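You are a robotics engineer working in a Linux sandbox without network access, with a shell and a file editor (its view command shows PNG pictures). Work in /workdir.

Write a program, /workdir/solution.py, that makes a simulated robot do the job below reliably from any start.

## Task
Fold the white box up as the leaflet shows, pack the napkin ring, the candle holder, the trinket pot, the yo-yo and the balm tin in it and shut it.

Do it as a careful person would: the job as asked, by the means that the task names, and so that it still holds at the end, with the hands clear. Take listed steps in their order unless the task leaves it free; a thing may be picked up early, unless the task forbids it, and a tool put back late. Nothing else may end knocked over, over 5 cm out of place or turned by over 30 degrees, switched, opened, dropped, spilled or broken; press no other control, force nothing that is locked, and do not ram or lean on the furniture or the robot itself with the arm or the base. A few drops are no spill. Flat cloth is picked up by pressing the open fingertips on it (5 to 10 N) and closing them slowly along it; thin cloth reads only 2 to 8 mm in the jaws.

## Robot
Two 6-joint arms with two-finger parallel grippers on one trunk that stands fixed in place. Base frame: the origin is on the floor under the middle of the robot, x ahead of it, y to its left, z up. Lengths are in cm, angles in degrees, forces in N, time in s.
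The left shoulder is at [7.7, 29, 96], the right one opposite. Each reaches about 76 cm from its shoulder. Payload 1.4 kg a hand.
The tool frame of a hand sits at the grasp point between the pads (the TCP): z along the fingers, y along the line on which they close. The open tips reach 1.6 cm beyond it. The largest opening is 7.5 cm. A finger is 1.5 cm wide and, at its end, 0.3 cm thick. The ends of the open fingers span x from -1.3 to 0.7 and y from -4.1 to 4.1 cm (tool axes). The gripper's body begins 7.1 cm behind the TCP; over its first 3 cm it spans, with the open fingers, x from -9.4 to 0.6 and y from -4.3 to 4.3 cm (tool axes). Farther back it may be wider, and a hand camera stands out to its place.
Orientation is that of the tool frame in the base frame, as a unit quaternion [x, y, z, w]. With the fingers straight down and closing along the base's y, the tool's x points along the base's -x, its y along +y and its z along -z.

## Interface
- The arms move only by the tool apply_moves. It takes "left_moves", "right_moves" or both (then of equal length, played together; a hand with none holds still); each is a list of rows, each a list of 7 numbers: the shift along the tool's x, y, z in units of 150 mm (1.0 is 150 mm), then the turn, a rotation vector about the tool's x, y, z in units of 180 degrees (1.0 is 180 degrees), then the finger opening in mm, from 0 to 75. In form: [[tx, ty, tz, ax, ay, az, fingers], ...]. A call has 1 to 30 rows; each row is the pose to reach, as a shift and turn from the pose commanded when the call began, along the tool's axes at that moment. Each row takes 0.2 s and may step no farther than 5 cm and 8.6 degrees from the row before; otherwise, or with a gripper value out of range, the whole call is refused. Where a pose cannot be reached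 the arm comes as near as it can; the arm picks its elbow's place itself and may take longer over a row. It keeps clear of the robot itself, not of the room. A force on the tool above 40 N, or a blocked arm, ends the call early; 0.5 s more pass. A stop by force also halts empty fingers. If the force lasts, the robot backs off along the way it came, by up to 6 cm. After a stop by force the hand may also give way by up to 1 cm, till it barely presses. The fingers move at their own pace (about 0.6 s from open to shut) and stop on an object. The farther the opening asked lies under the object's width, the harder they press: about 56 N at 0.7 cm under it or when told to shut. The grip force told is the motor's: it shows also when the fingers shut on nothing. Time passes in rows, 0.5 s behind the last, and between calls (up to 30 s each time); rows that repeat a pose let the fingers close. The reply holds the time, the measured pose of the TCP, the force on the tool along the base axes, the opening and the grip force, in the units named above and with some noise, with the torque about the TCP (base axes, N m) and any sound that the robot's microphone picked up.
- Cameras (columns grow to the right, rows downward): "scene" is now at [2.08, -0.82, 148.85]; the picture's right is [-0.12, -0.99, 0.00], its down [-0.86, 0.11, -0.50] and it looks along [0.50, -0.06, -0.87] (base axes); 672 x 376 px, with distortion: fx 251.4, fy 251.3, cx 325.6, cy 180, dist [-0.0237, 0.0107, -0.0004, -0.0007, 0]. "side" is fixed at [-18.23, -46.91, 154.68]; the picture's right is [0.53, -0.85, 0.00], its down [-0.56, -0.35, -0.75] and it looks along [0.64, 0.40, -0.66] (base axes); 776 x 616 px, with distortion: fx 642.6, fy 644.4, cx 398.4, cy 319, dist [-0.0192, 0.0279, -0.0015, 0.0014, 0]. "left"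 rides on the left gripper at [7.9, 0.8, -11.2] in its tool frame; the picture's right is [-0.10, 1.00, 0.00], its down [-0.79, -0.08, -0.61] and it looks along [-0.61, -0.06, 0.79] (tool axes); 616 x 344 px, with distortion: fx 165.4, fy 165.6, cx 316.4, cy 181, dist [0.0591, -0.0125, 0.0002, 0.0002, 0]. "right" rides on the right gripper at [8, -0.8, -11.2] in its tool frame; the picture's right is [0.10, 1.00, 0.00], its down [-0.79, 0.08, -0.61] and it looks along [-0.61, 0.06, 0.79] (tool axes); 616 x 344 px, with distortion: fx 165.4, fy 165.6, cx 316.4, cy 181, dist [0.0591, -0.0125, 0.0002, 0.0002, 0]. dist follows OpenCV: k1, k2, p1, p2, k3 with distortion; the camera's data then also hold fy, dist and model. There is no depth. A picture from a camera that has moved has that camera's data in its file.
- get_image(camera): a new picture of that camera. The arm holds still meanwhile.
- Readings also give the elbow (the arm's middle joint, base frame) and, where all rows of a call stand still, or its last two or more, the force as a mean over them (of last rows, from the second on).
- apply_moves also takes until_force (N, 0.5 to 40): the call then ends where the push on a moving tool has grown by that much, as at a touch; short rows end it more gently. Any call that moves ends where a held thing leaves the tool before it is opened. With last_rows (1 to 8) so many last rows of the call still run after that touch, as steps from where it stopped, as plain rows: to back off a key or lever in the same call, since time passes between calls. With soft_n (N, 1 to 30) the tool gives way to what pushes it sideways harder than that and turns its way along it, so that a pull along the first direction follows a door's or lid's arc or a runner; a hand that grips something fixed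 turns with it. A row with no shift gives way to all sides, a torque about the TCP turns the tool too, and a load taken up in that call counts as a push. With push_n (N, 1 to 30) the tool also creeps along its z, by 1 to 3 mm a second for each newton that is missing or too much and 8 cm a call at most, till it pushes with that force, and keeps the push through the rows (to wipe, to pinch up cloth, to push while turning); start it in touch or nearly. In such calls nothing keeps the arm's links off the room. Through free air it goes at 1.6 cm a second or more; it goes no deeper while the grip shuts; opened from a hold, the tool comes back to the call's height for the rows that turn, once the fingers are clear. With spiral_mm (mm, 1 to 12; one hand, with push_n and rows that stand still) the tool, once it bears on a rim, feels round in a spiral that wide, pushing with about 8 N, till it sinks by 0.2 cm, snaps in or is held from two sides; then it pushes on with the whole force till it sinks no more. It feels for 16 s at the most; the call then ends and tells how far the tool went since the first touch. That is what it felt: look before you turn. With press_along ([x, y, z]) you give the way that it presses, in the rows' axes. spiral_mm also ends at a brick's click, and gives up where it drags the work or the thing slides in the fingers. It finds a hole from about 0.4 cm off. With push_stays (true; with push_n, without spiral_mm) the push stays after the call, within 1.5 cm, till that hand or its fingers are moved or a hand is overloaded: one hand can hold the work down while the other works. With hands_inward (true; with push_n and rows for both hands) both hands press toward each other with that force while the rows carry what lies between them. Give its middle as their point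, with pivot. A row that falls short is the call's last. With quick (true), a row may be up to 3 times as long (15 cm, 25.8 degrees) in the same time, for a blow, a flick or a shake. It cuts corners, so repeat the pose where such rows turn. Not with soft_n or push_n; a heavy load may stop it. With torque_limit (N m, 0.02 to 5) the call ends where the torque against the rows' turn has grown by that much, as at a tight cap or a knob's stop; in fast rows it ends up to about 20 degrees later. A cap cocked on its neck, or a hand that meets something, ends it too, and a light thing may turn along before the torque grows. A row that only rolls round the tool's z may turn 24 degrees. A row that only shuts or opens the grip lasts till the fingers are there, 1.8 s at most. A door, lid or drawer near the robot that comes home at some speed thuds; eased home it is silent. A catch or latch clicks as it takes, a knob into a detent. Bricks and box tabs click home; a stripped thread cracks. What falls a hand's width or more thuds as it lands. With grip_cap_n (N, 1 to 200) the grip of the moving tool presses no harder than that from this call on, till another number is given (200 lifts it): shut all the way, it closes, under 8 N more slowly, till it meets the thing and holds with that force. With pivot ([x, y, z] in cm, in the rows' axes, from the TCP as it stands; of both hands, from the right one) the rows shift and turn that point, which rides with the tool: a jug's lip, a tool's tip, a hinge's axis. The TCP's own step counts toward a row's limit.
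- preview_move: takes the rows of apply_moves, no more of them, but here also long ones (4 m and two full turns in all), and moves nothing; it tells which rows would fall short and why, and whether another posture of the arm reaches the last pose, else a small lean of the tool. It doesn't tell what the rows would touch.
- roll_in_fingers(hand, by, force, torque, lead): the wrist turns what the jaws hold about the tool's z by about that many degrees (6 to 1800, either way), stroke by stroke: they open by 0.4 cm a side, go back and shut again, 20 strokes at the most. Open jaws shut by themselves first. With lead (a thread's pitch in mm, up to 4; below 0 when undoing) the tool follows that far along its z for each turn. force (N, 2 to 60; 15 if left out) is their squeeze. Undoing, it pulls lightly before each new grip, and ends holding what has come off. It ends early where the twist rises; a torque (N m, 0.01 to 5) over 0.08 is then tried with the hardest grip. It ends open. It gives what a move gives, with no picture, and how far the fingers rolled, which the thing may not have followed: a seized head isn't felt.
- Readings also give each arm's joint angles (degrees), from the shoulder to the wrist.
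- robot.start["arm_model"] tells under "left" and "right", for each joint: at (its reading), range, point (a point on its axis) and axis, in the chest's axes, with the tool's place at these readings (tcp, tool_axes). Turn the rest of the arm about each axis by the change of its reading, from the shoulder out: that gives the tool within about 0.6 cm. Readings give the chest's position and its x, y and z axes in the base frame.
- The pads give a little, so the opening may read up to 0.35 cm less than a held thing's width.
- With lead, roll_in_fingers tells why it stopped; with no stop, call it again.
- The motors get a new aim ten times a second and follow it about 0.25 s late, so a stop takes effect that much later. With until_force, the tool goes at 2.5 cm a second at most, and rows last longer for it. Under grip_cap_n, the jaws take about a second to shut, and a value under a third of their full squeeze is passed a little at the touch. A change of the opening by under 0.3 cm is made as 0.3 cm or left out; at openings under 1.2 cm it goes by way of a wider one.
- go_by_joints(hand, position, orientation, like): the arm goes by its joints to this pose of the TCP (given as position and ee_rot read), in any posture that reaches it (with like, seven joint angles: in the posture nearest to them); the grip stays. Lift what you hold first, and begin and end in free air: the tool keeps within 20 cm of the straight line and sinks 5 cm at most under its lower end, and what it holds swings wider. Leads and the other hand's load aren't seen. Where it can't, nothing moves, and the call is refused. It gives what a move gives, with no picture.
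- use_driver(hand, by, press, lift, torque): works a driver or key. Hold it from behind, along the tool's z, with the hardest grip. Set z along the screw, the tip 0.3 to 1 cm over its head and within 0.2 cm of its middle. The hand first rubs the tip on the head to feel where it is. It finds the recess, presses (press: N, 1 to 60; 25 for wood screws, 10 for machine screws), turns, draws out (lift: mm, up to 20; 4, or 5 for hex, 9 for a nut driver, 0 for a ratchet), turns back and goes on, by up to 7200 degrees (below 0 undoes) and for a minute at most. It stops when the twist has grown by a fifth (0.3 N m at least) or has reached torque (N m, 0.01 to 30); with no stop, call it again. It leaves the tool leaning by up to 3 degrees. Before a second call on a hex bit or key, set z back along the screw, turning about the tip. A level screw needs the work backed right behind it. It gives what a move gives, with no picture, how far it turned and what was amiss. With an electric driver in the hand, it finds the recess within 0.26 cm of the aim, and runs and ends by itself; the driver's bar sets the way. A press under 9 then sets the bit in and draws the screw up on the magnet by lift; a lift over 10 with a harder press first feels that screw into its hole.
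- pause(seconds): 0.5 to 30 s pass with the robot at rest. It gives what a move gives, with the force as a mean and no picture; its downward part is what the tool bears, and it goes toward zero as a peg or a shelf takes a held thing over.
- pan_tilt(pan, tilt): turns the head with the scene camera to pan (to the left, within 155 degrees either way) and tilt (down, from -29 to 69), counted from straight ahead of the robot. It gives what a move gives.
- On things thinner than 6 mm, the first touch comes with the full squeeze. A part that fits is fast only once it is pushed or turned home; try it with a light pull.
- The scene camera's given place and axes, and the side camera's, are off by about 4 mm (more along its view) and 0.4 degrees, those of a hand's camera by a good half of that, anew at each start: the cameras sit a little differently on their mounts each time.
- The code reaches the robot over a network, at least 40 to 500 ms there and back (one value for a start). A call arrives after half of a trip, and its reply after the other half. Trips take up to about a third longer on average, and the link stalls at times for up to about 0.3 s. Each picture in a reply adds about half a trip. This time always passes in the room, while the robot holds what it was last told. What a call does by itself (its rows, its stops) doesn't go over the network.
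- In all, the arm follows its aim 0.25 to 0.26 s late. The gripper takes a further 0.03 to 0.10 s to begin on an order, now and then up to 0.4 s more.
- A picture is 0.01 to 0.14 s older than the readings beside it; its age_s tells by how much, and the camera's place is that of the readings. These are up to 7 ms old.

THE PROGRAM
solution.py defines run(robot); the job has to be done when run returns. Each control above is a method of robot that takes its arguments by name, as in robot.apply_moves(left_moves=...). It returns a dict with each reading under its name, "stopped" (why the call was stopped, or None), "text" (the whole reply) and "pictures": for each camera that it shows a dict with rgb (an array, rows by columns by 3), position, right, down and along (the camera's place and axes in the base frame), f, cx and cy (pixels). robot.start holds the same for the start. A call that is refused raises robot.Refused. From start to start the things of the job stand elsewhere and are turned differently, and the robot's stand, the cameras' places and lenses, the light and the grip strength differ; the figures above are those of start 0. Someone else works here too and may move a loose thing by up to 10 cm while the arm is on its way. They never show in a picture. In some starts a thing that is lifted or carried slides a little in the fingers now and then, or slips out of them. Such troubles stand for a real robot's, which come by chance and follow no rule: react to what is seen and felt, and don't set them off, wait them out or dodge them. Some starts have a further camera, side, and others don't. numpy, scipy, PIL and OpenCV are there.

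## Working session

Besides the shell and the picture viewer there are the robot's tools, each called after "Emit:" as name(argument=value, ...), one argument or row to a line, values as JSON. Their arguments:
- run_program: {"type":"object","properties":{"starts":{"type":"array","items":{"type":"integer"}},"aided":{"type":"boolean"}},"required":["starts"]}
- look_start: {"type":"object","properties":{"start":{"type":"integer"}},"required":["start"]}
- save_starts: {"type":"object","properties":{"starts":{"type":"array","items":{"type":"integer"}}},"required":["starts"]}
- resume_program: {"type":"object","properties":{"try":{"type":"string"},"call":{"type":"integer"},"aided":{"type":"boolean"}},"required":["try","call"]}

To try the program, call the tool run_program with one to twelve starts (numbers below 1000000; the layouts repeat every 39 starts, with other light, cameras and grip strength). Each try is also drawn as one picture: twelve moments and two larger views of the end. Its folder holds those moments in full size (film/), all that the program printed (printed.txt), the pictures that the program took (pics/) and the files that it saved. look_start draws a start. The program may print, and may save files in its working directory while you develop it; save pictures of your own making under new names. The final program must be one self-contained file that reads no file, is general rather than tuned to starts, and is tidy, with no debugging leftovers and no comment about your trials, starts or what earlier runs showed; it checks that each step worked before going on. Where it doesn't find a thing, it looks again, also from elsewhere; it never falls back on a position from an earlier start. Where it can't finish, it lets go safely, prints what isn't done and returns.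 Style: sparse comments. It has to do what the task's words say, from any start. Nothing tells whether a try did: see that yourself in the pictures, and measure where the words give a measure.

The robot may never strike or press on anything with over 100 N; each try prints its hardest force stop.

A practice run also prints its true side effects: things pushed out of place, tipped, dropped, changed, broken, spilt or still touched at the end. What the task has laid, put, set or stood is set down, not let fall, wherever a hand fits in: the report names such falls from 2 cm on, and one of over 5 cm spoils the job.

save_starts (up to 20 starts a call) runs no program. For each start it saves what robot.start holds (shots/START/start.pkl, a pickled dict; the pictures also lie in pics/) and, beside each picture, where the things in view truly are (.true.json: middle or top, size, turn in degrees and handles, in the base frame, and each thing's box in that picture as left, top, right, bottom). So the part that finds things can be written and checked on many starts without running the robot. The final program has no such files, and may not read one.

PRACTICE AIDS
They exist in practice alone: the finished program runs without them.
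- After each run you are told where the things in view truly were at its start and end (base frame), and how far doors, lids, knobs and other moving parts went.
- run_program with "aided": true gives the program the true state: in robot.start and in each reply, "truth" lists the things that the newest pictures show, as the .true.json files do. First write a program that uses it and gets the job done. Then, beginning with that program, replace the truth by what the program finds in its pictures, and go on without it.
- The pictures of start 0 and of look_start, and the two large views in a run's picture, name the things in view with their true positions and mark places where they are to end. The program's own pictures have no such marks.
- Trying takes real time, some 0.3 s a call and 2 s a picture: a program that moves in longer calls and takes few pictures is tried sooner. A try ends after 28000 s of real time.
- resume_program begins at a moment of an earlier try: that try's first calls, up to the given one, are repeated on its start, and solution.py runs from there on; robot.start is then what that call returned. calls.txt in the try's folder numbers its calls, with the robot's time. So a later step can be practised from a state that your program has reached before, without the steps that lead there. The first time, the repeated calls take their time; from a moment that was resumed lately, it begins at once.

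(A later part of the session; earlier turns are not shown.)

Emit:
run_program(
  starts=[44,54,75,1,2,3,6,7,9,12],
  aided=true,
)

```text
start 44: the program ran to its end; ended at 1598 s after 826 calls; force stops 0; side effects: none; picture: runs/066_start44/film.png
truly, at the start (base frame, cm): white box middle [45.5, 24.2, 74.1], turned -16.0 degrees; napkin ring middle [59.8, 0.5, 75.0], turned 16.0 degrees; white box inside top [45.5, 24.4, 74.3], turned -16.0 degrees; candle holder middle [48.1, -11.8, 75.0], turned -8.0 degrees; trinket pot middle [36.4, -3.1, 75.1], turned -11.0 degrees; yo-yo middle [47.8, 0.9, 75.1], turned -77.0 degrees; balm tin middle [58.9, -11.1, 74.9], turned -9.0 degrees; white box left front ear middle [32.8, 17.0, 74.1], turned to -0.0 degrees (shut 90.0, open 0.0); white box left side middle [35.6, 27.1, 74.1], turned to -0.0 degrees (shut 90.0, open 0.0); white box front wall middle [42.6, 14.2, 74.1], turned to -0.0 degrees (shut 90.0, open 0.0); white box wall top middle [41.8, 11.4, 74.1], turned to -0.0 degrees (shut 90.0, open 0.0); white box inner wall middle [41.0, 8.7, 74.1], turned to -0.0 degrees (shut 90.0, open 0.0); white box left back ear middle [38.5, 37.1, 74.1], turned to 0.0 degrees (shut 90.0, open 0.0); white box right front ear middle [52.4, 11.3, 74.1], turned to -0.0 degrees (shut 90.0, open 0.0); white box back wall middle [48.4, 34.3, 74.1], turned to -0.0 degrees (shut 90.0, open 0.0); white box right side middle [55.3, 21.4, 74.1], turned to -0.0 degrees (shut 90.0, open 0.0)
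truly, at the end (base frame, cm): white box middle [39.9, -1.2, 74.1], turned -4.0 degrees; napkin ring middle [36.0, -4.7, 75.3], turned 64.0 degrees; white box inside top [39.9, -1.1, 74.3], turned -4.0 degrees; candle holder middle [43.6, -5.0, 75.3], turned 51.0 degrees; trinket pot middle [40.1, -0.5, 75.4], turned 33.0 degrees; yo-yo middle [36.5, 3.6, 75.4], turned -43.0 degrees; balm tin middle [44.1, 3.2, 75.2], turned 71.0 degrees; white box wall top middle [39.4, -8.8, 79.3], turned to 85.3 degrees (shut 90.0, open 0.0); white box left front ear middle [34.7, -8.5, 76.7], turned to 89.6 degrees (shut 90.0, open 0.0); white box front wall middle [39.4, -9.2, 76.7], turned to 89.5 degrees (shut 90.0, open 0.0)
truly, parts that move: white box left front ear turns from 90 (shut) to 0 (open) degrees: -0 at the start, -73.7 to 165.9 on the way, 89.6 at the end; white box left side turns from 90 (shut) to 0 (open) degrees: -0 at the start, -0 to 159.9 on the way, 89.3 at the end; white box front wall turns from 90 (shut) to 0 (open) degrees: -0 at the start, -0.2 to 90.5 on the way, 89.5 at the end; white box wall top turns from 90 (shut) to 0 (open) degrees: -0 at the start, -1 to 90.6 on the way, 85.3 at the end; white box inner wall turns from 90 (shut) to 0 (open) degrees: -0 at the start, -0 to 126.5 on the way, 93.9 at the end; white box left back ear turns from 90 (shut) to 0 (open) degrees: 0 at the start, -73.7 to 165.1 on the way, 89.4 at the end; white box right front ear turns from 90 (shut) to 0 (open) degrees: -0 at the start, -72 to 166.8 on the way, 89.6 at the end; white box back wall turns from 90 (shut) to 0 (open) degrees: -0 at the start, -0.2 to 90.5 on the way, 87.4 at the end
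Stopped because the lid does not come over. Not done: shut the lid

start 54: the program ran to its end; ended at 151 s after 97 calls; force stops 0; side effects: none; picture: runs/066_start54/film.png
truly, at the start (base frame, cm): white box middle [37.4, 23.1, 74.1], turned 3.0 degrees; napkin ring middle [21.6, -7.1, 75.0], turned 51.0 degrees; white box inside top [37.4, 23.2, 74.3], turned 3.0 degrees; candle holder middle [20.7, -24.4, 75.0], turned -140.0 degrees; trinket pot middle [50.8, -7.1, 75.1], turned 106.0 degrees; yo-yo middle [32.3, -2.0, 75.1], turned -125.0 degrees; balm tin middle [34.9, -18.7, 74.9], turned -163.0 degrees; white box left front ear middle [27.7, 12.0, 74.1], turned to -0.0 degrees (shut 90.0, open 0.0); white box front wall middle [37.9, 12.6, 74.1], turned to -0.0 degrees (shut 90.0, open 0.0); white box wall top middle [38.1, 9.7, 74.1], turned to -0.0 degrees (shut 90.0, open 0.0); white box left side middle [27.2, 22.5, 74.1], turned to -0.0 degrees (shut 90.0, open 0.0); white box inner wall middle [38.2, 6.9, 74.1], turned to -0.0 degrees (shut 90.0, open 0.0); white box right front ear middle [48.1, 13.1, 74.1], turned to -0.0 degrees (shut 90.0, open 0.0); white box left back ear middle [26.6, 32.9, 74.1], turned to 0.0 degrees (shut 90.0, open 0.0); white box right side middle [47.6, 23.6, 74.1], turned to -0.0 degrees (shut 90.0, open 0.0); white box back wall middle [36.8, 33.5, 74.1], turned to -0.0 degrees (shut 90.0, open 0.0)
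truly, at the end (base frame, cm): white box middle [37.4, 23.1, 74.1], turned 3.0 degrees; napkin ring middle [21.6, -7.1, 75.0], turned 51.0 degrees; white box inside top [37.4, 23.2, 74.3], turned 3.0 degrees; candle holder middle [20.7, -24.4, 75.0], turned -140.0 degrees; trinket pot middle [50.8, -7.1, 75.1], turned 106.0 degrees; yo-yo middle [32.3, -2.0, 75.1], turned -125.0 degrees; balm tin middle [34.9, -18.7, 74.9], turned -163.0 degrees; white box left lid wing middle [27.1, 43.3, 74.1], turned to 0.0 degrees (shut 90.0, open 0.0); white box lid middle [36.3, 43.5, 74.1], turned to 0.0 degrees (shut 90.0, open 0.0); white box lid flap middle [35.8, 52.9, 74.1], turned to 0.0 degrees (shut 90.0, open 0.0); white box left back ear middle [26.6, 32.9, 74.1], turned to 0.0 degrees (shut 90.0, open 0.0); white box back wall middle [36.8, 33.5, 74.1], turned to -0.0 degrees (shut 90.0, open 0.0); white box right lid wing middle [45.4, 44.3, 74.1], turned to 0.0 degrees (shut 90.0, open 0.0); white box left side middle [27.2, 22.5, 74.1], turned to -0.0 degrees (shut 90.0, open 0.0); white box right back ear middle [47.0, 34.0, 74.1], turned to 0.0 degrees (shut 90.0, open 0.0); white box right side middle [47.6, 23.6, 74.1], turned to -0.0 degrees (shut 90.0, open 0.0)
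truly, parts that move: white box left front ear turns from 90 (shut) to 0 (open) degrees: -0 at the start, -0 to -0 on the way, -0 at the end; white box front wall turns from 90 (shut) to 0 (open) degrees: -0 at the start, -0 to -0 on the way, -0 at the end; white box wall top turns from 90 (shut) to 0 (open) degrees: -0 at the start, -0 to -0 on the way, -0 at the end; white box left side turns from 90 (shut) to 0 (open) degrees: -0 at the start, -0 to -0 on the way, -0 at the end; white box inner wall turns from 90 (shut) to 0 (open) degrees: -0 at the start, -0 to -0 on the way, -0 at the end; white box right front ear turns from 90 (shut) to 0 (open) degrees: -0 at the start, -0 to -0 on the way, -0 at the end; white box left back ear turns from 90 (shut) to 0 (open) degrees: 0 at the start, 0 to 0 on the way, 0 at the end; white box right side turns from 90 (shut) to 0 (open) degrees: -0 at the start, -0 to -0 on the way, -0 at the end
Stopped because I cannot find the candle holder. Not done: lay the blank out; crease the inner; crease the side R; crease the side L; fold up the side L; fold up the side R; turn in the back ear L; turn in the back ear R; turn in the front ear L; turn in the front ear R; lock the front wall; pack the balm tin; pack the yo-yo; pack the candle holder; pack the napkin ring; pack the trinket pot; crease the flap; crease the wing R; crease the wing L; fold in the wing L; fold in the wing R; fold in the flap; shut the lid

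start 75: the program ran to its end; ended at 1310 s after 805 calls; force stops 0; side effects: none; picture: runs/066_start75/film.png
truly, at the start (base frame, cm): white box middle [39.5, 23.9, 74.1], turned 10.0 degrees; napkin ring middle [22.1, -7.5, 75.0], turned -122.0 degrees; white box inside top [39.4, 24.0, 74.3], turned 10.0 degrees; candle holder middle [41.7, -16.4, 75.0], turned -67.0 degrees; trinket pot middle [32.5, -6.2, 75.1], turned -87.0 degrees; yo-yo middle [26.6, -20.5, 75.1], turned 114.0 degrees; balm tin middle [24.2, -0.2, 74.9], turned 173.0 degrees; white box left front ear middle [31.2, 11.8, 74.1], turned to -0.0 degrees (shut 90.0, open 0.0); white box left side middle [29.4, 22.1, 74.1], turned to -0.0 degrees (shut 90.0, open 0.0); white box front wall middle [41.2, 13.5, 74.1], turned to -0.0 degrees (shut 90.0, open 0.0); white box wall top middle [41.7, 10.7, 74.1], turned to -0.0 degrees (shut 90.0, open 0.0); white box inner wall middle [42.2, 7.9, 74.1], turned to -0.0 degrees (shut 90.0, open 0.0); white box left back ear middle [27.7, 32.4, 74.1], turned to 0.0 degrees (shut 90.0, open 0.0); white box right front ear middle [51.3, 15.2, 74.1], turned to -0.0 degrees (shut 90.0, open 0.0); white box back wall middle [37.7, 34.2, 74.1], turned to -0.0 degrees (shut 90.0, open 0.0); white box right side middle [49.5, 25.6, 74.1], turned to -0.0 degrees (shut 90.0, open 0.0)
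truly, at the end (base frame, cm): white box middle [40.3, -1.6, 74.1], turned -3.0 degrees; napkin ring middle [36.1, -5.8, 75.3], turned -57.0 degrees; white box inside top [40.3, -1.4, 74.3], turned -3.0 degrees; candle holder middle [43.6, -6.0, 75.3], turned -6.0 degrees; trinket pot middle [40.9, -0.2, 75.4], turned -58.0 degrees; yo-yo middle [36.7, 3.1, 75.4], turned 107.0 degrees; balm tin middle [44.5, 2.8, 75.2], turned 124.0 degrees; white box left lid wing middle [33.4, 6.5, 85.2], turned to 87.8 degrees (shut 90.0, open 0.0); white box lid middle [40.7, 8.1, 85.3], turned to 52.5 degrees (shut 90.0, open 0.0); white box lid flap middle [40.6, 5.3, 94.1], turned to 28.8 degrees (shut 90.0, open 0.0); white box wall top middle [39.9, -9.2, 79.3], turned to 82.6 degrees (shut 90.0, open 0.0); white box left front ear middle [35.1, -8.9, 76.7], turned to 89.6 degrees (shut 90.0, open 0.0); white box front wall middle [39.9, -9.5, 76.7], turned to 89.5 degrees (shut 90.0, open 0.0)
truly, parts that move: white box left front ear turns from 90 (shut) to 0 (open) degrees: -0 at the start, -65.4 to 165 on the way, 89.6 at the end; white box left side turns from 90 (shut) to 0 (open) degrees: -0 at the start, -0 to 157.2 on the way, 89.1 at the end; white box front wall turns from 90 (shut) to 0 (open) degrees: -0 at the start, -0.2 to 90.5 on the way, 89.5 at the end; white box wall top turns from 90 (shut) to 0 (open) degrees: -0 at the start, -0.8 to 90.6 on the way, 82.6 at the end; white box inner wall turns from 90 (shut) to 0 (open) degrees: -0 at the start, -0 to 126.7 on the way, 96.5 at the end; white box left back ear turns from 90 (shut) to 0 (open) degrees: 0 at the start, -65.4 to 164.2 on the way, 87.1 at the end; white box right front ear turns from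 90 (shut) to 0 (open) degrees: -0 at the start, -72.6 to 166 on the way, 89.6 at the end; white box back wall turns from 90 (shut) to 0 (open) degrees: -0 at the start, -0.2 to 90.5 on the way, 89.9 at the end
Stopped because I cannot see the box. Not done: shut the lid

start 1: the program ran to its end; ended at 2120 s after 1204 calls; force stops 4, the hardest at 40 N; side effects: none; picture: runs/066_start1/film.png
truly, at the start (base frame, cm): white box middle [35.0, 13.1, 74.1], turned 16.0 degrees; napkin ring middle [24.3, -11.2, 75.0], turned -112.0 degrees; white box inside top [35.0, 13.3, 74.3], turned 16.0 degrees; candle holder middle [30.1, -27.7, 75.0], turned -33.0 degrees; trinket pot middle [44.1, -30.1, 75.1], turned 48.0 degrees; yo-yo middle [48.0, -16.0, 75.1], turned -29.0 degrees; balm tin middle [33.4, -14.1, 74.9], turned 20.0 degrees; white box left side middle [25.2, 10.3, 74.1], turned to -0.0 degrees (shut 90.0, open 0.0); white box left front ear middle [28.1, 0.2, 74.1], turned to -0.0 degrees (shut 90.0, open 0.0); white box front wall middle [37.9, 3.0, 74.1], turned to -0.0 degrees (shut 90.0, open 0.0); white box wall top middle [38.7, 0.2, 74.1], turned to -0.0 degrees (shut 90.0, open 0.0); white box inner wall middle [39.5, -2.5, 74.1], turned to -0.0 degrees (shut 90.0, open 0.0); white box left back ear middle [22.4, 20.3, 74.1], turned to 0.0 degrees (shut 90.0, open 0.0); white box back wall middle [32.1, 23.2, 74.1], turned to -0.0 degrees (shut 90.0, open 0.0); white box right side middle [44.9, 15.9, 74.1], turned to -0.0 degrees (shut 90.0, open 0.0); white box right front ear middle [47.7, 5.8, 74.1], turned to -0.0 degrees (shut 90.0, open 0.0)
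truly, at the end (base frame, cm): white box middle [39.4, -2.9, 74.1], turned -3.0 degrees; napkin ring middle [35.4, -6.8, 75.3], turned -77.0 degrees; white box inside top [39.4, -2.8, 74.3], turned -3.0 degrees; candle holder middle [42.6, -7.0, 75.3], turned 4.0 degrees; trinket pot middle [39.6, -1.7, 75.4], turned 135.0 degrees; yo-yo middle [35.8, 2.1, 75.4], turned 31.0 degrees; balm tin middle [43.2, 1.4, 75.2], turned 32.0 degrees; white box wall top middle [39.0, -10.5, 79.3], turned to 83.6 degrees (shut 90.0, open 0.0); white box front wall middle [39.0, -10.9, 76.7], turned to 89.5 degrees (shut 90.0, open 0.0); white box inner wall middle [39.0, -10.1, 76.8], turned to 95.6 degrees (shut 90.0, open 0.0); white box lid flap middle [39.1, -9.7, 77.0], turned to 86.9 degrees (shut 90.0, open 0.0); white box left front ear middle [34.3, -10.3, 76.7], turned to 89.6 degrees (shut 90.0, open 0.0); white box right front ear middle [43.8, -10.8, 76.7], turned to 89.6 degrees (shut 90.0, open 0.0); white box lid middle [39.5, -2.2, 79.2], turned to 92.9 degrees (shut 90.0, open 0.0); white box left lid wing middle [32.6, -2.2, 77.3], turned to 101.2 degrees (shut 90.0, open 0.0); white box left side middle [31.8, -2.5, 76.7], turned to 89.3 degrees (shut 90.0, open 0.0)
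truly, parts that move: white box left side turns from 90 (shut) to 0 (open) degrees: -0 at the start, -0 to 161.5 on the way, 89.3 at the end; white box left front ear turns from 90 (shut) to 0 (open) degrees: -0 at the start, -78.9 to 164.1 on the way, 89.6 at the end; white box front wall turns from 90 (shut) to 0 (open) degrees: -0 at the start, -0.2 to 90.5 on the way, 89.5 at the end; white box wall top turns from 90 (shut) to 0 (open) degrees: -0 at the start, -0.5 to 90.9 on the way, 83.6 at the end; white box inner wall turns from 90 (shut) to 0 (open) degrees: -0 at the start, -0 to 131.8 on the way, 95.6 at the end; white box left back ear turns from 90 (shut) to 0 (open) degrees: 0 at the start, -78.9 to 165.4 on the way, 89.4 at the end; white box back wall turns from 90 (shut) to 0 (open) degrees: -0 at the start, -0.7 to 90.5 on the way, 87 at the end; white box right side turns from 90 (shut) to 0 (open) degrees: -0 at the start, -0 to 159.7 on the way, 89.2 at the end
CRASH

start 2: the program ran to its end; ended at 1393 s after 794 calls; force stops 2, the hardest at 60 N; side effects: none; picture: runs/066_start2/film.png
truly, at the start (base frame, cm): white box middle [36.1, 27.3, 74.1], turned 12.0 degrees; napkin ring middle [36.6, 0.2, 75.0], turned 28.0 degrees; white box inside top [36.1, 27.5, 74.3], turned 12.0 degrees; candle holder middle [57.5, -11.9, 75.0], turned 135.0 degrees; trinket pot middle [48.8, -3.0, 75.1], turned 40.0 degrees; yo-yo middle [60.6, -3.1, 75.1], turned -176.0 degrees; balm tin middle [35.6, -16.8, 74.9], turned -131.0 degrees; white box left front ear middle [28.4, 14.9, 74.1], turned to -0.0 degrees (shut 90.0, open 0.0); white box left side middle [26.1, 25.2, 74.1], turned to -0.0 degrees (shut 90.0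, open 0.0); white box front wall middle [38.3, 17.1, 74.1], turned to -0.0 degrees (shut 90.0, open 0.0); white box wall top middle [38.9, 14.3, 74.1], turned to -0.0 degrees (shut 90.0, open 0.0); white box inner wall middle [39.5, 11.5, 74.1], turned to -0.0 degrees (shut 90.0, open 0.0); white box left back ear middle [24.0, 35.4, 74.1], turned to 0.0 degrees (shut 90.0, open 0.0); white box right front ear middle [48.3, 19.2, 74.1], turned to -0.0 degrees (shut 90.0, open 0.0); white box back wall middle [33.9, 37.6, 74.1], turned to -0.0 degrees (shut 90.0, open 0.0); white box right side middle [46.1, 29.5, 74.1], turned to -0.0 degrees (shut 90.0, open 0.0)
truly, at the end (base frame, cm): white box middle [40.0, -0.8, 74.1], turned -2.0 degrees; napkin ring middle [35.9, -5.0, 75.3], turned 75.0 degrees; white box inside top [40.0, -0.7, 74.3], turned -2.0 degrees; candle holder middle [43.5, -4.3, 75.3], turned -160.0 degrees; trinket pot middle [40.1, -0.1, 75.4], turned 96.0 degrees; yo-yo middle [36.5, 4.1, 75.4], turned -120.0 degrees; balm tin middle [43.7, 3.4, 75.2], turned -70.0 degrees; white box wall top middle [39.6, -8.4, 79.3], turned to 84.8 degrees (shut 90.0, open 0.0); white box front wall middle [39.6, -8.8, 76.7], turned to 89.5 degrees (shut 90.0, open 0.0); white box inner wall middle [39.7, -8.1, 76.8], turned to 94.4 degrees (shut 90.0, open 0.0); white box lid flap middle [39.7, -7.6, 76.9], turned to 86.4 degrees (shut 90.0, open 0.0); white box left front ear middle [34.9, -8.2, 76.7], turned to 89.6 degrees (shut 90.0, open 0.0); white box right front ear middle [44.4, -8.6, 76.7], turned to 89.6 degrees (shut 90.0, open 0.0); white box lid middle [40.0, -0.1, 79.1], turned to 93.4 degrees (shut 90.0, open 0.0); white box left lid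 wing middle [33.2, -0.1, 77.2], turned to 101.0 degrees (shut 90.0, open 0.0); white box left side middle [32.3, -0.5, 76.7], turned to 89.4 degrees (shut 90.0, open 0.0)
truly, parts that move: white box left front ear turns from 90 (shut) to 0 (open) degrees: -0 at the start, -72 to 165.4 on the way, 89.6 at the end; white box left side turns from 90 (shut) to 0 (open) degrees: -0 at the start, -0 to 159.4 on the way, 89.4 at the end; white box front wall turns from 90 (shut) to 0 (open) degrees: -0 at the start, -0.2 to 90.7 on the way, 89.5 at the end; white box wall top turns from 90 (shut) to 0 (open) degrees: -0 at the start, -0.5 to 90 on the way, 84.8 at the end; white box inner wall turns from 90 (shut) to 0 (open) degrees: -0 at the start, -0 to 128.6 on the way, 94.4 at the end; white box left back ear turns from 90 (shut) to 0 (open) degrees: 0 at the start, -72 to 163.7 on the way, 89.4 at the end; white box right front ear turns from 90 (shut) to 0 (open) degrees: -0 at the start, -72.8 to 167.8 on the way, 89.6 at the end; white box back wall turns from 90 (shut) to 0 (open) degrees: -0 at the start, -0.2 to 90.5 on the way, 87.5 at the end
CRASH

start 3: the program ran to its end; ended at 1031 s after 637 calls; force stops 0; side effects: none; picture: runs/066_start3/film.png
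truly, at the start (base frame, cm): white box middle [33.3, 14.7, 74.1], turned 20.0 degrees; napkin ring middle [28.3, -28.2, 75.0], turned 80.0 degrees; white box inside top [33.3, 14.9, 74.3], turned 20.0 degrees; candle holder middle [27.3, -11.1, 75.0], turned 178.0 degrees; trinket pot middle [34.4, -14.3, 75.1], turned 87.0 degrees; yo-yo middle [58.0, -23.0, 75.1], turned -145.0 degrees; balm tin middle [44.0, -14.6, 74.9], turned -65.0 degrees; white box front wall middle [36.8, 4.8, 74.1], turned to -0.0 degrees (shut 90.0, open 0.0); white box left side middle [23.7, 11.3, 74.1], turned to 0.0 degrees (shut 90.0, open 0.0); white box wall top middle [37.8, 2.1, 74.1], turned to -0.0 degrees (shut 90.0, open 0.0); white box left front ear middle [27.2, 1.4, 74.1], turned to -0.0 degrees (shut 90.0, open 0.0); white box right side middle [43.0, 18.1, 74.1], turned to -0.0 degrees (shut 90.0, open 0.0); white box inner wall middle [38.8, -0.6, 74.1], turned to -0.0 degrees (shut 90.0, open 0.0); white box back wall middle [29.8, 24.6, 74.1], turned to -0.0 degrees (shut 90.0, open 0.0); white box right front ear middle [46.5, 8.2, 74.1], turned to -0.0 degrees (shut 90.0, open 0.0); white box left back ear middle [20.2, 21.1, 74.1], turned to 0.0 degrees (shut 90.0, open 0.0)
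truly, at the end (base frame, cm): white box middle [38.6, -1.5, 74.1], turned -1.0 degrees; napkin ring middle [34.7, -5.5, 75.3], turned 97.0 degrees; white box inside top [38.6, -1.3, 74.3], turned -1.0 degrees; candle holder middle [42.2, -5.3, 75.3], turned 163.0 degrees; trinket pot middle [38.8, -0.3, 75.4], turned 147.0 degrees; yo-yo middle [35.1, 3.3, 75.4], turned -70.0 degrees; balm tin middle [42.2, 3.2, 75.2], turned 0.0 degrees; new sleeve middle [34.0, 80.0, 77.0], turned -90.0 degrees; white box wall top middle [38.5, -9.1, 79.3], turned to 84.0 degrees (shut 90.0, open 0.0); white box left front ear middle [33.7, -9.0, 76.7], turned to 89.6 degrees (shut 90.0, open 0.0); white box front wall middle [38.5, -9.4, 76.7], turned to 89.5 degrees (shut 90.0, open 0.0)
truly, parts that move: white box front wall turns from 90 (shut) to 0 (open) degrees: -0 at the start, -0.3 to 90.6 on the way, 89.5 at the end; white box left side turns from 90 (shut) to 0 (open) degrees: 0 at the start, 0 to 156 on the way, 88.9 at the end; white box wall top turns from 90 (shut) to 0 (open) degrees: -0 at the start, -1.1 to 89.4 on the way, 84 at the end; white box left front ear turns from 90 (shut) to 0 (open) degrees: -0 at the start, -59.6 to 166.4 on the way, 89.6 at the end; white box right side turns from 90 (shut) to 0 (open) degrees: -0 at the start, -0 to 159.4 on the way, 89.4 at the end; white box inner wall turns from 90 (shut) to 0 (open) degrees: -0 at the start, -0 to 123.2 on the way, 95.2 at the end; white box back wall turns from 90 (shut) to 0 (open) degrees: -0 at the start, -0.2 to 90.5 on the way, 88.5 at the end; white box right front ear turns from 90 (shut) to 0 (open) degrees: -0 at the start, -72.2 to 166.8 on the way, 89.6 at the end
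The box is folded, packed and shut.

start 6: the program ran to its end; ended at 978 s after 608 calls; force stops 0; side effects: none; picture: runs/066_start6/film.png
truly, at the start (base frame, cm): white box middle [47.4, 9.2, 74.1], turned 6.0 degrees; napkin ring middle [52.7, -15.7, 75.0], turned -65.0 degrees; white box inside top [47.4, 9.4, 74.3], turned 6.0 degrees; candle holder middle [41.9, -25.7, 75.0], turned 164.0 degrees; trinket pot middle [35.4, -35.4, 75.1], turned 78.0 degrees; yo-yo middle [62.5, -33.1, 75.1], turned 154.0 degrees; balm tin middle [66.1, -22.9, 74.9], turned -88.0 degrees; white box left side middle [37.2, 8.2, 74.1], turned to -0.0 degrees (shut 90.0, open 0.0); white box left front ear middle [38.3, -2.3, 74.1], turned to -0.0 degrees (shut 90.0, open 0.0); white box left back ear middle [36.2, 18.5, 74.1], turned to 0.0 degrees (shut 90.0, open 0.0); white box inner wall middle [49.1, -6.9, 74.1], turned to -0.0 degrees (shut 90.0, open 0.0); white box wall top middle [48.8, -4.1, 74.1], turned to -0.0 degrees (shut 90.0, open 0.0); white box front wall middle [48.5, -1.2, 74.1], turned to -0.0 degrees (shut 90.0, open 0.0); white box back wall middle [46.3, 19.6, 74.1], turned to -0.0 degrees (shut 90.0, open 0.0); white box left lid wing middle [36.1, 28.9, 74.1], turned to 0.0 degrees (shut 90.0, open 0.0); white box lid middle [45.3, 29.5, 74.1], turned to 0.0 degrees (shut 90.0, open 0.0)
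truly, at the end (base frame, cm): white box middle [39.7, -1.1, 74.1], turned -2.0 degrees; napkin ring middle [35.9, -4.8, 75.3], turned 6.0 degrees; white box inside top [39.7, -0.9, 74.3], turned -2.0 degrees; candle holder middle [43.2, -4.8, 75.3], turned -116.0 degrees; trinket pot middle [39.5, -0.5, 75.4], turned -156.0 degrees; yo-yo middle [36.0, 3.7, 75.4], turned -114.0 degrees; balm tin middle [43.2, 3.8, 75.2], turned -5.0 degrees; new sleeve middle [44.0, 75.0, 77.0], turned -90.0 degrees; white box wall top middle [39.4, -8.7, 79.3], turned to 83.6 degrees (shut 90.0, open 0.0); white box left front ear middle [34.7, -8.5, 76.7], turned to 89.6 degrees (shut 90.0, open 0.0); white box front wall middle [39.4, -9.0, 76.7], turned to 89.5 degrees (shut 90.0, open 0.0); white box inner wall middle [39.4, -8.3, 76.8], turned to 95.6 degrees (shut 90.0, open 0.0)
truly, parts that move: white box left side turns from 90 (shut) to 0 (open) degrees: -0 at the start, -0 to 160 on the way, 89.4 at the end; white box left front ear turns from 90 (shut) to 0 (open) degrees: -0 at the start, -74.2 to 166.1 on the way, 89.6 at the end; white box left back ear turns from 90 (shut) to 0 (open) degrees: 0 at the start, -74.2 to 165.6 on the way, 89.5 at the end; white box inner wall turns from 90 (shut) to 0 (open) degrees: -0 at the start, -0 to 129.9 on the way, 95.6 at the end; white box wall top turns from 90 (shut) to 0 (open) degrees: -0 at the start, -0.5 to 89.3 on the way, 83.6 at the end; white box front wall turns from 90 (shut) to 0 (open) degrees: -0 at the start, -0.3 to 90.5 on the way, 89.5 at the end; white box back wall turns from 90 (shut) to 0 (open) degrees: -0 at the start, -0.2 to 90.5 on the way, 88.9 at the end; white box left lid wing turns from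 90 (shut) to 0 (open) degrees: 0 at the start, 0 to 172 on the way, 94.2 at the end
The box is folded, packed and shut.

start 7: the program ran to its end; ended at 1496 s after 761 calls; force stops 0; side effects: none; picture: runs/066_start7/film.png
truly, at the start (base frame, cm): white box middle [41.5, 28.0, 74.1], turned 7.0 degrees; napkin ring middle [66.0, -5.6, 75.0], turned -172.0 degrees; white box inside top [41.5, 28.2, 74.3], turned 7.0 degrees; candle holder middle [55.2, -9.5, 75.0], turned -174.0 degrees; trinket pot middle [41.6, 1.4, 75.1], turned -16.0 degrees; yo-yo middle [35.3, -10.7, 75.1], turned 103.0 degrees; balm tin middle [43.6, -6.9, 74.9], turned -142.0 degrees; white box left front ear middle [32.6, 16.4, 74.1], turned to -0.0 degrees (shut 90.0, open 0.0); white box left side middle [31.3, 26.8, 74.1], turned to -0.0 degrees (shut 90.0, open 0.0); white box front wall middle [42.8, 17.6, 74.1], turned to -0.0 degrees (shut 90.0, open 0.0); white box wall top middle [43.1, 14.8, 74.1], turned to -0.0 degrees (shut 90.0, open 0.0); white box inner wall middle [43.5, 11.9, 74.1], turned to -0.0 degrees (shut 90.0, open 0.0); white box left back ear middle [30.1, 37.1, 74.1], turned to 0.0 degrees (shut 90.0, open 0.0); white box back wall middle [40.2, 38.4, 74.1], turned to -0.0 degrees (shut 90.0, open 0.0); white box right front ear middle [52.9, 18.8, 74.1], turned to -0.0 degrees (shut 90.0, open 0.0); white box right side middle [51.6, 29.3, 74.1], turned to -0.0 degrees (shut 90.0, open 0.0)
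truly, at the end (base frame, cm): white box middle [39.1, -2.7, 74.1], turned -1.0 degrees; napkin ring middle [35.2, -6.3, 75.3], turned -113.0 degrees; white box inside top [39.1, -2.6, 74.3], turned -1.0 degrees; candle holder middle [42.5, -6.3, 75.3], turned -95.0 degrees; trinket pot middle [39.1, -1.0, 75.4], turned 32.0 degrees; balm tin middle [42.6, 2.0, 75.2], turned -84.0 degrees; white box wall top middle [38.9, -10.3, 79.3], turned to 83.9 degrees (shut 90.0, open 0.0); white box left front ear middle [34.2, -10.2, 76.7], turned to 89.6 degrees (shut 90.0, open 0.0); white box front wall middle [38.9, -10.7, 76.7], turned to 89.5 degrees (shut 90.0, open 0.0); white box inner wall middle [38.9, -9.9, 76.8], turned to 95.3 degrees (shut 90.0, open 0.0); white box lid flap middle [38.9, -9.5, 77.3], turned to 87.6 degrees (shut 90.0, open 0.0)
truly, parts that move: white box left front ear turns from 90 (shut) to 0 (open) degrees: -0 at the start, -71.5 to 165.5 on the way, 89.6 at the end; white box left side turns from 90 (shut) to 0 (open) degrees: -0 at the start, -0 to 159 on the way, 89.2 at the end; white box front wall turns from 90 (shut) to 0 (open) degrees: -0 at the start, -0.3 to 90.5 on the way, 89.5 at the end; white box wall top turns from 90 (shut) to 0 (open) degrees: -0 at the start, -1.5 to 89.2 on the way, 83.9 at the end; white box inner wall turns from 90 (shut) to 0 (open) degrees: -0 at the start, -0 to 126.2 on the way, 95.3 at the end; white box left back ear turns from 90 (shut) to 0 (open) degrees: 0 at the start, -71.5 to 163.9 on the way, 89.4 at the end; white box back wall turns from 90 (shut) to 0 (open) degrees: -0 at the start, -0.2 to 90.5 on the way, 87.5 at the end; white box right front ear turns from 90 (shut) to 0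 (open) degrees: -0 at the start, -69.5 to 167.6 on the way, 89.6 at the end
Stopped because the lid does not come over. Not done: shut the lid

start 9: the program ran to its end; ended at 1358 s after 846 calls; force stops 0; side effects: none; picture: runs/066_start9/film.png
truly, at the start (base frame, cm): white box middle [40.1, 24.6, 74.1], turned -8.0 degrees; napkin ring middle [24.3, -12.4, 75.0], turned -149.0 degrees; white box inside top [40.1, 24.8, 74.3], turned -8.0 degrees; candle holder middle [41.1, 0.3, 75.0], turned -108.0 degrees; trinket pot middle [35.6, -12.3, 75.1], turned -150.0 degrees; yo-yo middle [27.7, 3.0, 75.1], turned 120.0 degrees; balm tin middle [45.0, -10.8, 74.9], turned 46.0 degrees; white box left side middle [30.0, 26.0, 74.1], turned to -0.0 degrees (shut 90.0, open 0.0); white box left front ear middle [28.5, 15.6, 74.1], turned to -0.0 degrees (shut 90.0, open 0.0); white box front wall middle [38.6, 14.2, 74.1], turned to -0.0 degrees (shut 90.0, open 0.0); white box wall top middle [38.2, 11.4, 74.1], turned to -0.0 degrees (shut 90.0, open 0.0); white box inner wall middle [37.8, 8.5, 74.1], turned to -0.0 degrees (shut 90.0, open 0.0); white box left back ear middle [31.5, 36.3, 74.1], turned to 0.0 degrees (shut 90.0, open 0.0); white box back wall middle [41.6, 35.0, 74.1], turned to -0.0 degrees (shut 90.0, open 0.0); white box right side middle [50.2, 23.1, 74.1], turned to -0.0 degrees (shut 90.0, open 0.0); white box right front ear middle [48.7, 12.8, 74.1], turned to -0.0 degrees (shut 90.0, open 0.0)
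truly, at the end (base frame, cm): white box middle [39.5, -2.6, 74.1], turned -1.0 degrees; napkin ring middle [35.6, -6.6, 75.3], turned -125.0 degrees; white box inside top [39.5, -2.4, 74.3], turned -1.0 degrees; candle holder middle [43.2, -6.2, 75.3], turned -60.0 degrees; trinket pot middle [39.9, -2.1, 75.4], turned -93.0 degrees; yo-yo middle [35.8, 2.4, 75.4], turned 144.0 degrees; balm tin middle [43.0, 2.3, 75.2], turned 108.0 degrees; white box wall top middle [39.5, -10.2, 79.3], turned to 82.0 degrees (shut 90.0, open 0.0); white box left front ear middle [34.7, -10.1, 76.8], turned to 89.6 degrees (shut 90.0, open 0.0); white box lid middle [39.6, 6.6, 85.3], turned to 53.6 degrees (shut 90.0, open 0.0); white box left lid wing middle [32.4, 4.7, 85.1], turned to 90.5 degrees (shut 90.0, open 0.0); white box front wall middle [39.5, -10.5, 76.7], turned to 89.5 degrees (shut 90.0, open 0.0); white box lid flap middle [39.6, 3.3, 94.0], turned to 26.7 degrees (shut 90.0, open 0.0); white box inner wall middle [39.5, -9.8, 76.8], turned to 97.2 degrees (shut 90.0, open 0.0)
truly, parts that move: white box left side turns from 90 (shut) to 0 (open) degrees: -0 at the start, -0 to 161.7 on the way, 89 at the end; white box left front ear turns from 90 (shut) to 0 (open) degrees: -0 at the start, -78.8 to 163.6 on the way, 89.6 at the end; white box front wall turns from 90 (shut) to 0 (open) degrees: -0 at the start, -0.3 to 90.5 on the way, 89.5 at the end; white box wall top turns from 90 (shut) to 0 (open) degrees: -0 at the start, -0.8 to 89.5 on the way, 82 at the end; white box inner wall turns from 90 (shut) to 0 (open) degrees: -0 at the start, -0 to 129 on the way, 97.2 at the end; white box left back ear turns from 90 (shut) to 0 (open) degrees: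 0 at the start, -78.9 to 166.2 on the way, 88 at the end; white box back wall turns from 90 (shut) to 0 (open) degrees: -0 at the start, -0.2 to 90.5 on the way, 67.5 at the end; white box right side turns from 90 (shut) to 0 (open) degrees: -0 at the start, -0 to 159 on the way, 89 at the end
Stopped because the lid does not come over. Not done: shut the lid

start 12: the program ran to its end; ended at 412 s after 284 calls; force stops 3, the hardest at 44 N; side effects: none; picture: runs/066_start12/film.png
truly, at the start (base frame, cm): white box middle [33.8, 33.7, 74.1], turned 33.0 degrees; napkin ring middle [46.0, -10.2, 75.0], turned -109.0 degrees; white box inside top [33.7, 33.8, 74.3], turned 33.0 degrees; candle holder middle [45.9, 1.9, 75.0], turned 81.0 degrees; trinket pot middle [22.9, 7.9, 75.1], turned 68.0 degrees; yo-yo middle [36.3, -10.1, 75.1], turned -22.0 degrees; balm tin middle [56.2, -1.2, 74.9], turned 165.0 degrees; white box left front ear middle [30.9, 19.3, 74.1], turned to -0.0 degrees (shut 90.0, open 0.0); white box wall top middle [41.0, 22.4, 74.1], turned to -0.0 degrees (shut 90.0, open 0.0); white box front wall middle [39.4, 24.9, 74.1], turned to -0.0 degrees (shut 90.0, open 0.0); white box inner wall middle [42.6, 20.0, 74.1], turned to -0.0 degrees (shut 90.0, open 0.0); white box left side middle [25.2, 28.1, 74.1], turned to 0.0 degrees (shut 90.0, open 0.0); white box right front ear middle [48.0, 30.4, 74.1], turned to -0.0 degrees (shut 90.0, open 0.0); white box right side middle [42.3, 39.2, 74.1], turned to -0.0 degrees (shut 90.0, open 0.0); white box left back ear middle [19.5, 36.9, 74.1], turned to 0.0 degrees (shut 90.0, open 0.0); white box back wall middle [28.1, 42.5, 74.1], turned to -0.0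 degrees (shut 90.0, open 0.0)
truly, at the end (base frame, cm): white box middle [38.2, 17.3, 74.2], turned 23.0 degrees; napkin ring middle [46.0, -10.2, 75.0], turned -109.0 degrees; white box inside top [38.1, 17.5, 74.3], turned 23.0 degrees; candle holder middle [52.9, -17.8, 75.0], turned 65.0 degrees; trinket pot middle [28.4, -8.5, 75.1], turned -14.0 degrees; yo-yo middle [37.1, -12.9, 75.1], turned -27.0 degrees; balm tin middle [55.2, -8.8, 74.9], turned 159.0 degrees; white box lid flap middle [26.3, 44.8, 74.2], turned to 0.4 degrees (shut 90.0, open 0.0); white box lid middle [30.1, 36.1, 74.1], turned to 0.0 degrees (shut 90.0, open 0.0); white box right lid wing middle [38.4, 40.0, 74.2], turned to 0.5 degrees (shut 90.0, open 0.0); white box left lid wing middle [21.6, 32.8, 74.2], turned to 0.4 degrees (shut 90.0, open 0.0); white box back wall middle [34.0, 27.0, 74.2], turned to -0.0 degrees (shut 90.0, open 0.0); white box right back ear middle [43.4, 31.0, 74.2], turned to 0.1 degrees (shut 90.0, open 0.0); white box left back ear middle [24.7, 22.9, 74.2], turned to 0.1 degrees (shut 90.0, open 0.0); white box right side middle [47.6, 21.4, 74.2], turned to 0.1 degrees (shut 90.0, open 0.0); white box left side middle [28.8, 13.3, 74.2], turned to 0.2 degrees (shut 90.0, open 0.0)
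truly, parts that move: white box left front ear turns from 90 (shut) to 0 (open) degrees: -0 at the start, -0 to -0 on the way, 0 at the end; white box wall top turns from 90 (shut) to 0 (open) degrees: -0 at the start, -0 to 0.6 on the way, 0.6 at the end; white box front wall turns from 90 (shut) to 0 (open) degrees: -0 at the start, -0.1 to -0 on the way, -0 at the end; white box inner wall turns from 90 (shut) to 0 (open) degrees: -0 at the start, -0 to -0 on the way, -0 at the end; white box left side turns from 90 (shut) to 0 (open) degrees: 0 at the start, 0 to 0.2 on the way, 0.2 at the end; white box right front ear turns from 90 (shut) to 0 (open) degrees: -0 at the start, -0 to -0 on the way, 0 at the end; white box right side turns from 90 (shut) to 0 (open) degrees: -0 at the start, -0 to 0.2 on the way, 0.1 at the end; white box left back ear turns from 90 (shut) to 0 (open) degrees: 0 at the start, 0 to 0.1 on the way, 0.1 at the end
Stopped because the box does not follow the finger. Not done: lay the blank out; crease the inner; crease the side R; crease the side L; fold up the side L; fold up the side R; turn in the back ear L; turn in the back ear R; turn in the front ear L; turn in the front ear R; lock the front wall; pack the balm tin; pack the yo-yo; pack the candle holder; pack the napkin ring; pack the trinket pot; crease the flap; crease the wing R; crease the wing L; fold in the wing L; fold in the wing R; fold in the flap; shut the lid
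```

```bash
cd /workdir && for s in 44 54 75 1 2 3 6 7 9 12; do echo "--- $s"; grep -E 'FAILED|!!|Error|END' runs/066_start$s/log.txt | cut -c1-150; done
```

```text
--- 44
  FAILED Moved('the yo-yo is not in the fingers')
  !! stopped in row 8 (right hand): the held thing left the tool; the commanded pose is now the measured one
  !! stopped in row 4 (right hand): the held thing left the tool; the commanded pose is now the measured one
  FAILED Failed('the lid does not stay shut')
  FAILED Failed('the lid does not come over')
  FAILED Failed('the lid does not come over')
  FAILED Failed('the lid does not come over')
  FAILED Failed('the lid does not come over')
END real 1427 cpu 43
--- 54
  FAILED Failed('I cannot find the candle holder')
  FAILED Failed('I cannot find the candle holder')
  FAILED Failed('I cannot find the candle holder')
  FAILED Failed('I cannot find the candle holder')
  FAILED Failed('I cannot find the candle holder')
END real 150 cpu 16
--- 75
  !! stopped in row 6 (right hand): the held thing left the tool; the commanded pose is now the measured one
  !! stopped in row 4 (right hand): the held thing left the tool; the commanded pose is now the measured one
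  FAILED Failed('the lid does not stay shut')
  FAILED Failed('the lid does not stay shut')
  FAILED Failed('the lid does not come over')
  FAILED Failed('the lid does not stay shut')
  FAILED Failed('I cannot see the box')
END real 1344 cpu 44
--- 1
  !! stopped in row 5 (left hand): the force on the tool passed its limit at 40 N (the readings are from after the stop); the commanded pose is now th
  FAILED Blocked('stopped in row 5 (left hand): the force on the tool passed its limit at 40 N (the readings are from after the stop); the commanded p
  !! stopped in row 5 (left hand): the force on the tool passed its limit at 40 N (the readings are from after the stop); the commanded pose is now th
  FAILED Blocked('stopped in row 5 (left hand): the force on the tool passed its limit at 40 N (the readings are from after the stop); the commanded p
  !! stopped in row 6 (left hand): the force on the tool passed its limit at 40 N (the readings are from after the stop); the commanded pose is now th
  FAILED Blocked('stopped in row 6 (left hand): the force on the tool passed its limit at 40 N (the readings are from after the stop); the commanded p
  FAILED Failed('the side L springs back')
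  !! stopped in row 9 (left hand): the force on the tool passed its limit at 40 N (the readings are from after the stop); the commanded pose is now th
  FAILED Blocked('stopped in row 9 (left hand): the force on the tool passed its limit at 40 N (the readings are from after the stop); the commanded p
  !! stopped in row 6 (right hand): the held thing left the tool; the commanded pose is now the measured one
  !! stopped in row 3 (right hand): the held thing left the tool; the commanded pose is now the measured one
  FAILED Failed('the lid does not stay shut')
  FAILED Failed('the lid does not stay shut')
    if s.fails>globals().get('MAXFAIL',6): raise RuntimeError('too many failures')
RuntimeError: too many failures
END real 1744 cpu 53
--- 2
  !! stopped in row 5 (right hand): the force on the tool passed its limit at 57 N (the readings are from after the stop); the commanded pose is now t
  FAILED Blocked('stopped in row 5 (right hand): the force on the tool passed its limit at 57 N (the readings are from after the stop); the commanded 
  !! stopped in row 5 (right hand): the force on the tool passed its limit at 60 N (the readings are from after the stop); the commanded pose is now t
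  FAILED Blocked('stopped in row 5 (right hand): the force on the tool passed its limit at 60 N (the readings are from after the stop); the commanded 
  !! stopped in row 2 (right hand): the held thing left the tool; the commanded pose is now the measured one
  !! stopped in row 6 (right hand): the held thing left the tool; the commanded pose is now the measured one
  FAILED Failed('the lid does not stay shut')
  FAILED Failed('the lid does not stay shut')
  FAILED Failed('the lid does not stay shut')
  FAILED Failed('the lid does not come over')
  FAILED Failed('the lid does not stay shut')
    if s.fails>globals().get('MAXFAIL',6): raise RuntimeError('too many failures')
RuntimeError: too many failures
END real 1276 cpu 44
--- 3
  !! stopped in row 1 (right hand): the held thing left the tool; the commanded pose is now the measured one
  !! stopped in row 4 (left hand): the held thing left the tool; the commanded pose is now the measured one
END real 1138 cpu 33
--- 6
  !! stopped in row 1 (right hand): the held thing left the tool; the commanded pose is now the measured one
END real 1029 cpu 33
--- 7
  !! stopped in row 3 (right hand): the held thing left the tool; the commanded pose is now the measured one
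  !! stopped in row 5 (right hand): the held thing left the tool; the commanded pose is now the measured one
  FAILED Failed('the lid does not stay shut')
  FAILED Failed('the lid does not come over')
  FAILED Failed('the lid does not come over')
  FAILED Failed('the lid does not come over')
  FAILED Failed('the lid does not come over')
END real 1312 cpu 40
--- 9
  FAILED Moved('the napkin ring is not in the fingers')
  !! stopped in row 16 (right hand): the held thing left the tool; the commanded pose is now the measured one
  !! stopped in row 6 (right hand): the held thing left the tool; the commanded pose is now the measured one
  !! stopped in row 4 (right hand): the held thing left the tool; the commanded pose is now the measured one
  FAILED Failed('the lid does not stay shut')
  FAILED Failed('the lid does not come over')
  FAILED Failed('the lid does not come over')
  FAILED Failed('the lid does not come over')
  FAILED Failed('the lid does not come over')
END real 1391 cpu 43
--- 12
  FAILED Moved('the candle holder is not in the fingers')
  !! stopped in row 6 (left hand): the force on the tool passed its limit at 40 N (the readings are from after the stop); the commanded pose is now th
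  FAILED Blocked('stopped in row 6 (left hand): the force on the tool passed its limit at 40 N (the readings are from after the stop); the commanded p
  !! stopped in row 6 (left hand): the force on the tool passed its limit at 40 N (the readings are from after the stop); the commanded pose is now th
  FAILED Blocked('stopped in row 6 (left hand): the force on the tool passed its limit at 40 N (the readings are from after the stop); the commanded p
  !! stopped in row 13 (left hand): the force on the tool passed its limit at 44 N (the readings are from after the stop); the commanded pose is now t
  FAILED Blocked('stopped in row 13 (left hand): the force on the tool passed its limit at 44 N (the readings are from after the stop); the commanded 
  FAILED Failed('the box does not follow the finger')
END real 418 cpu 24
```

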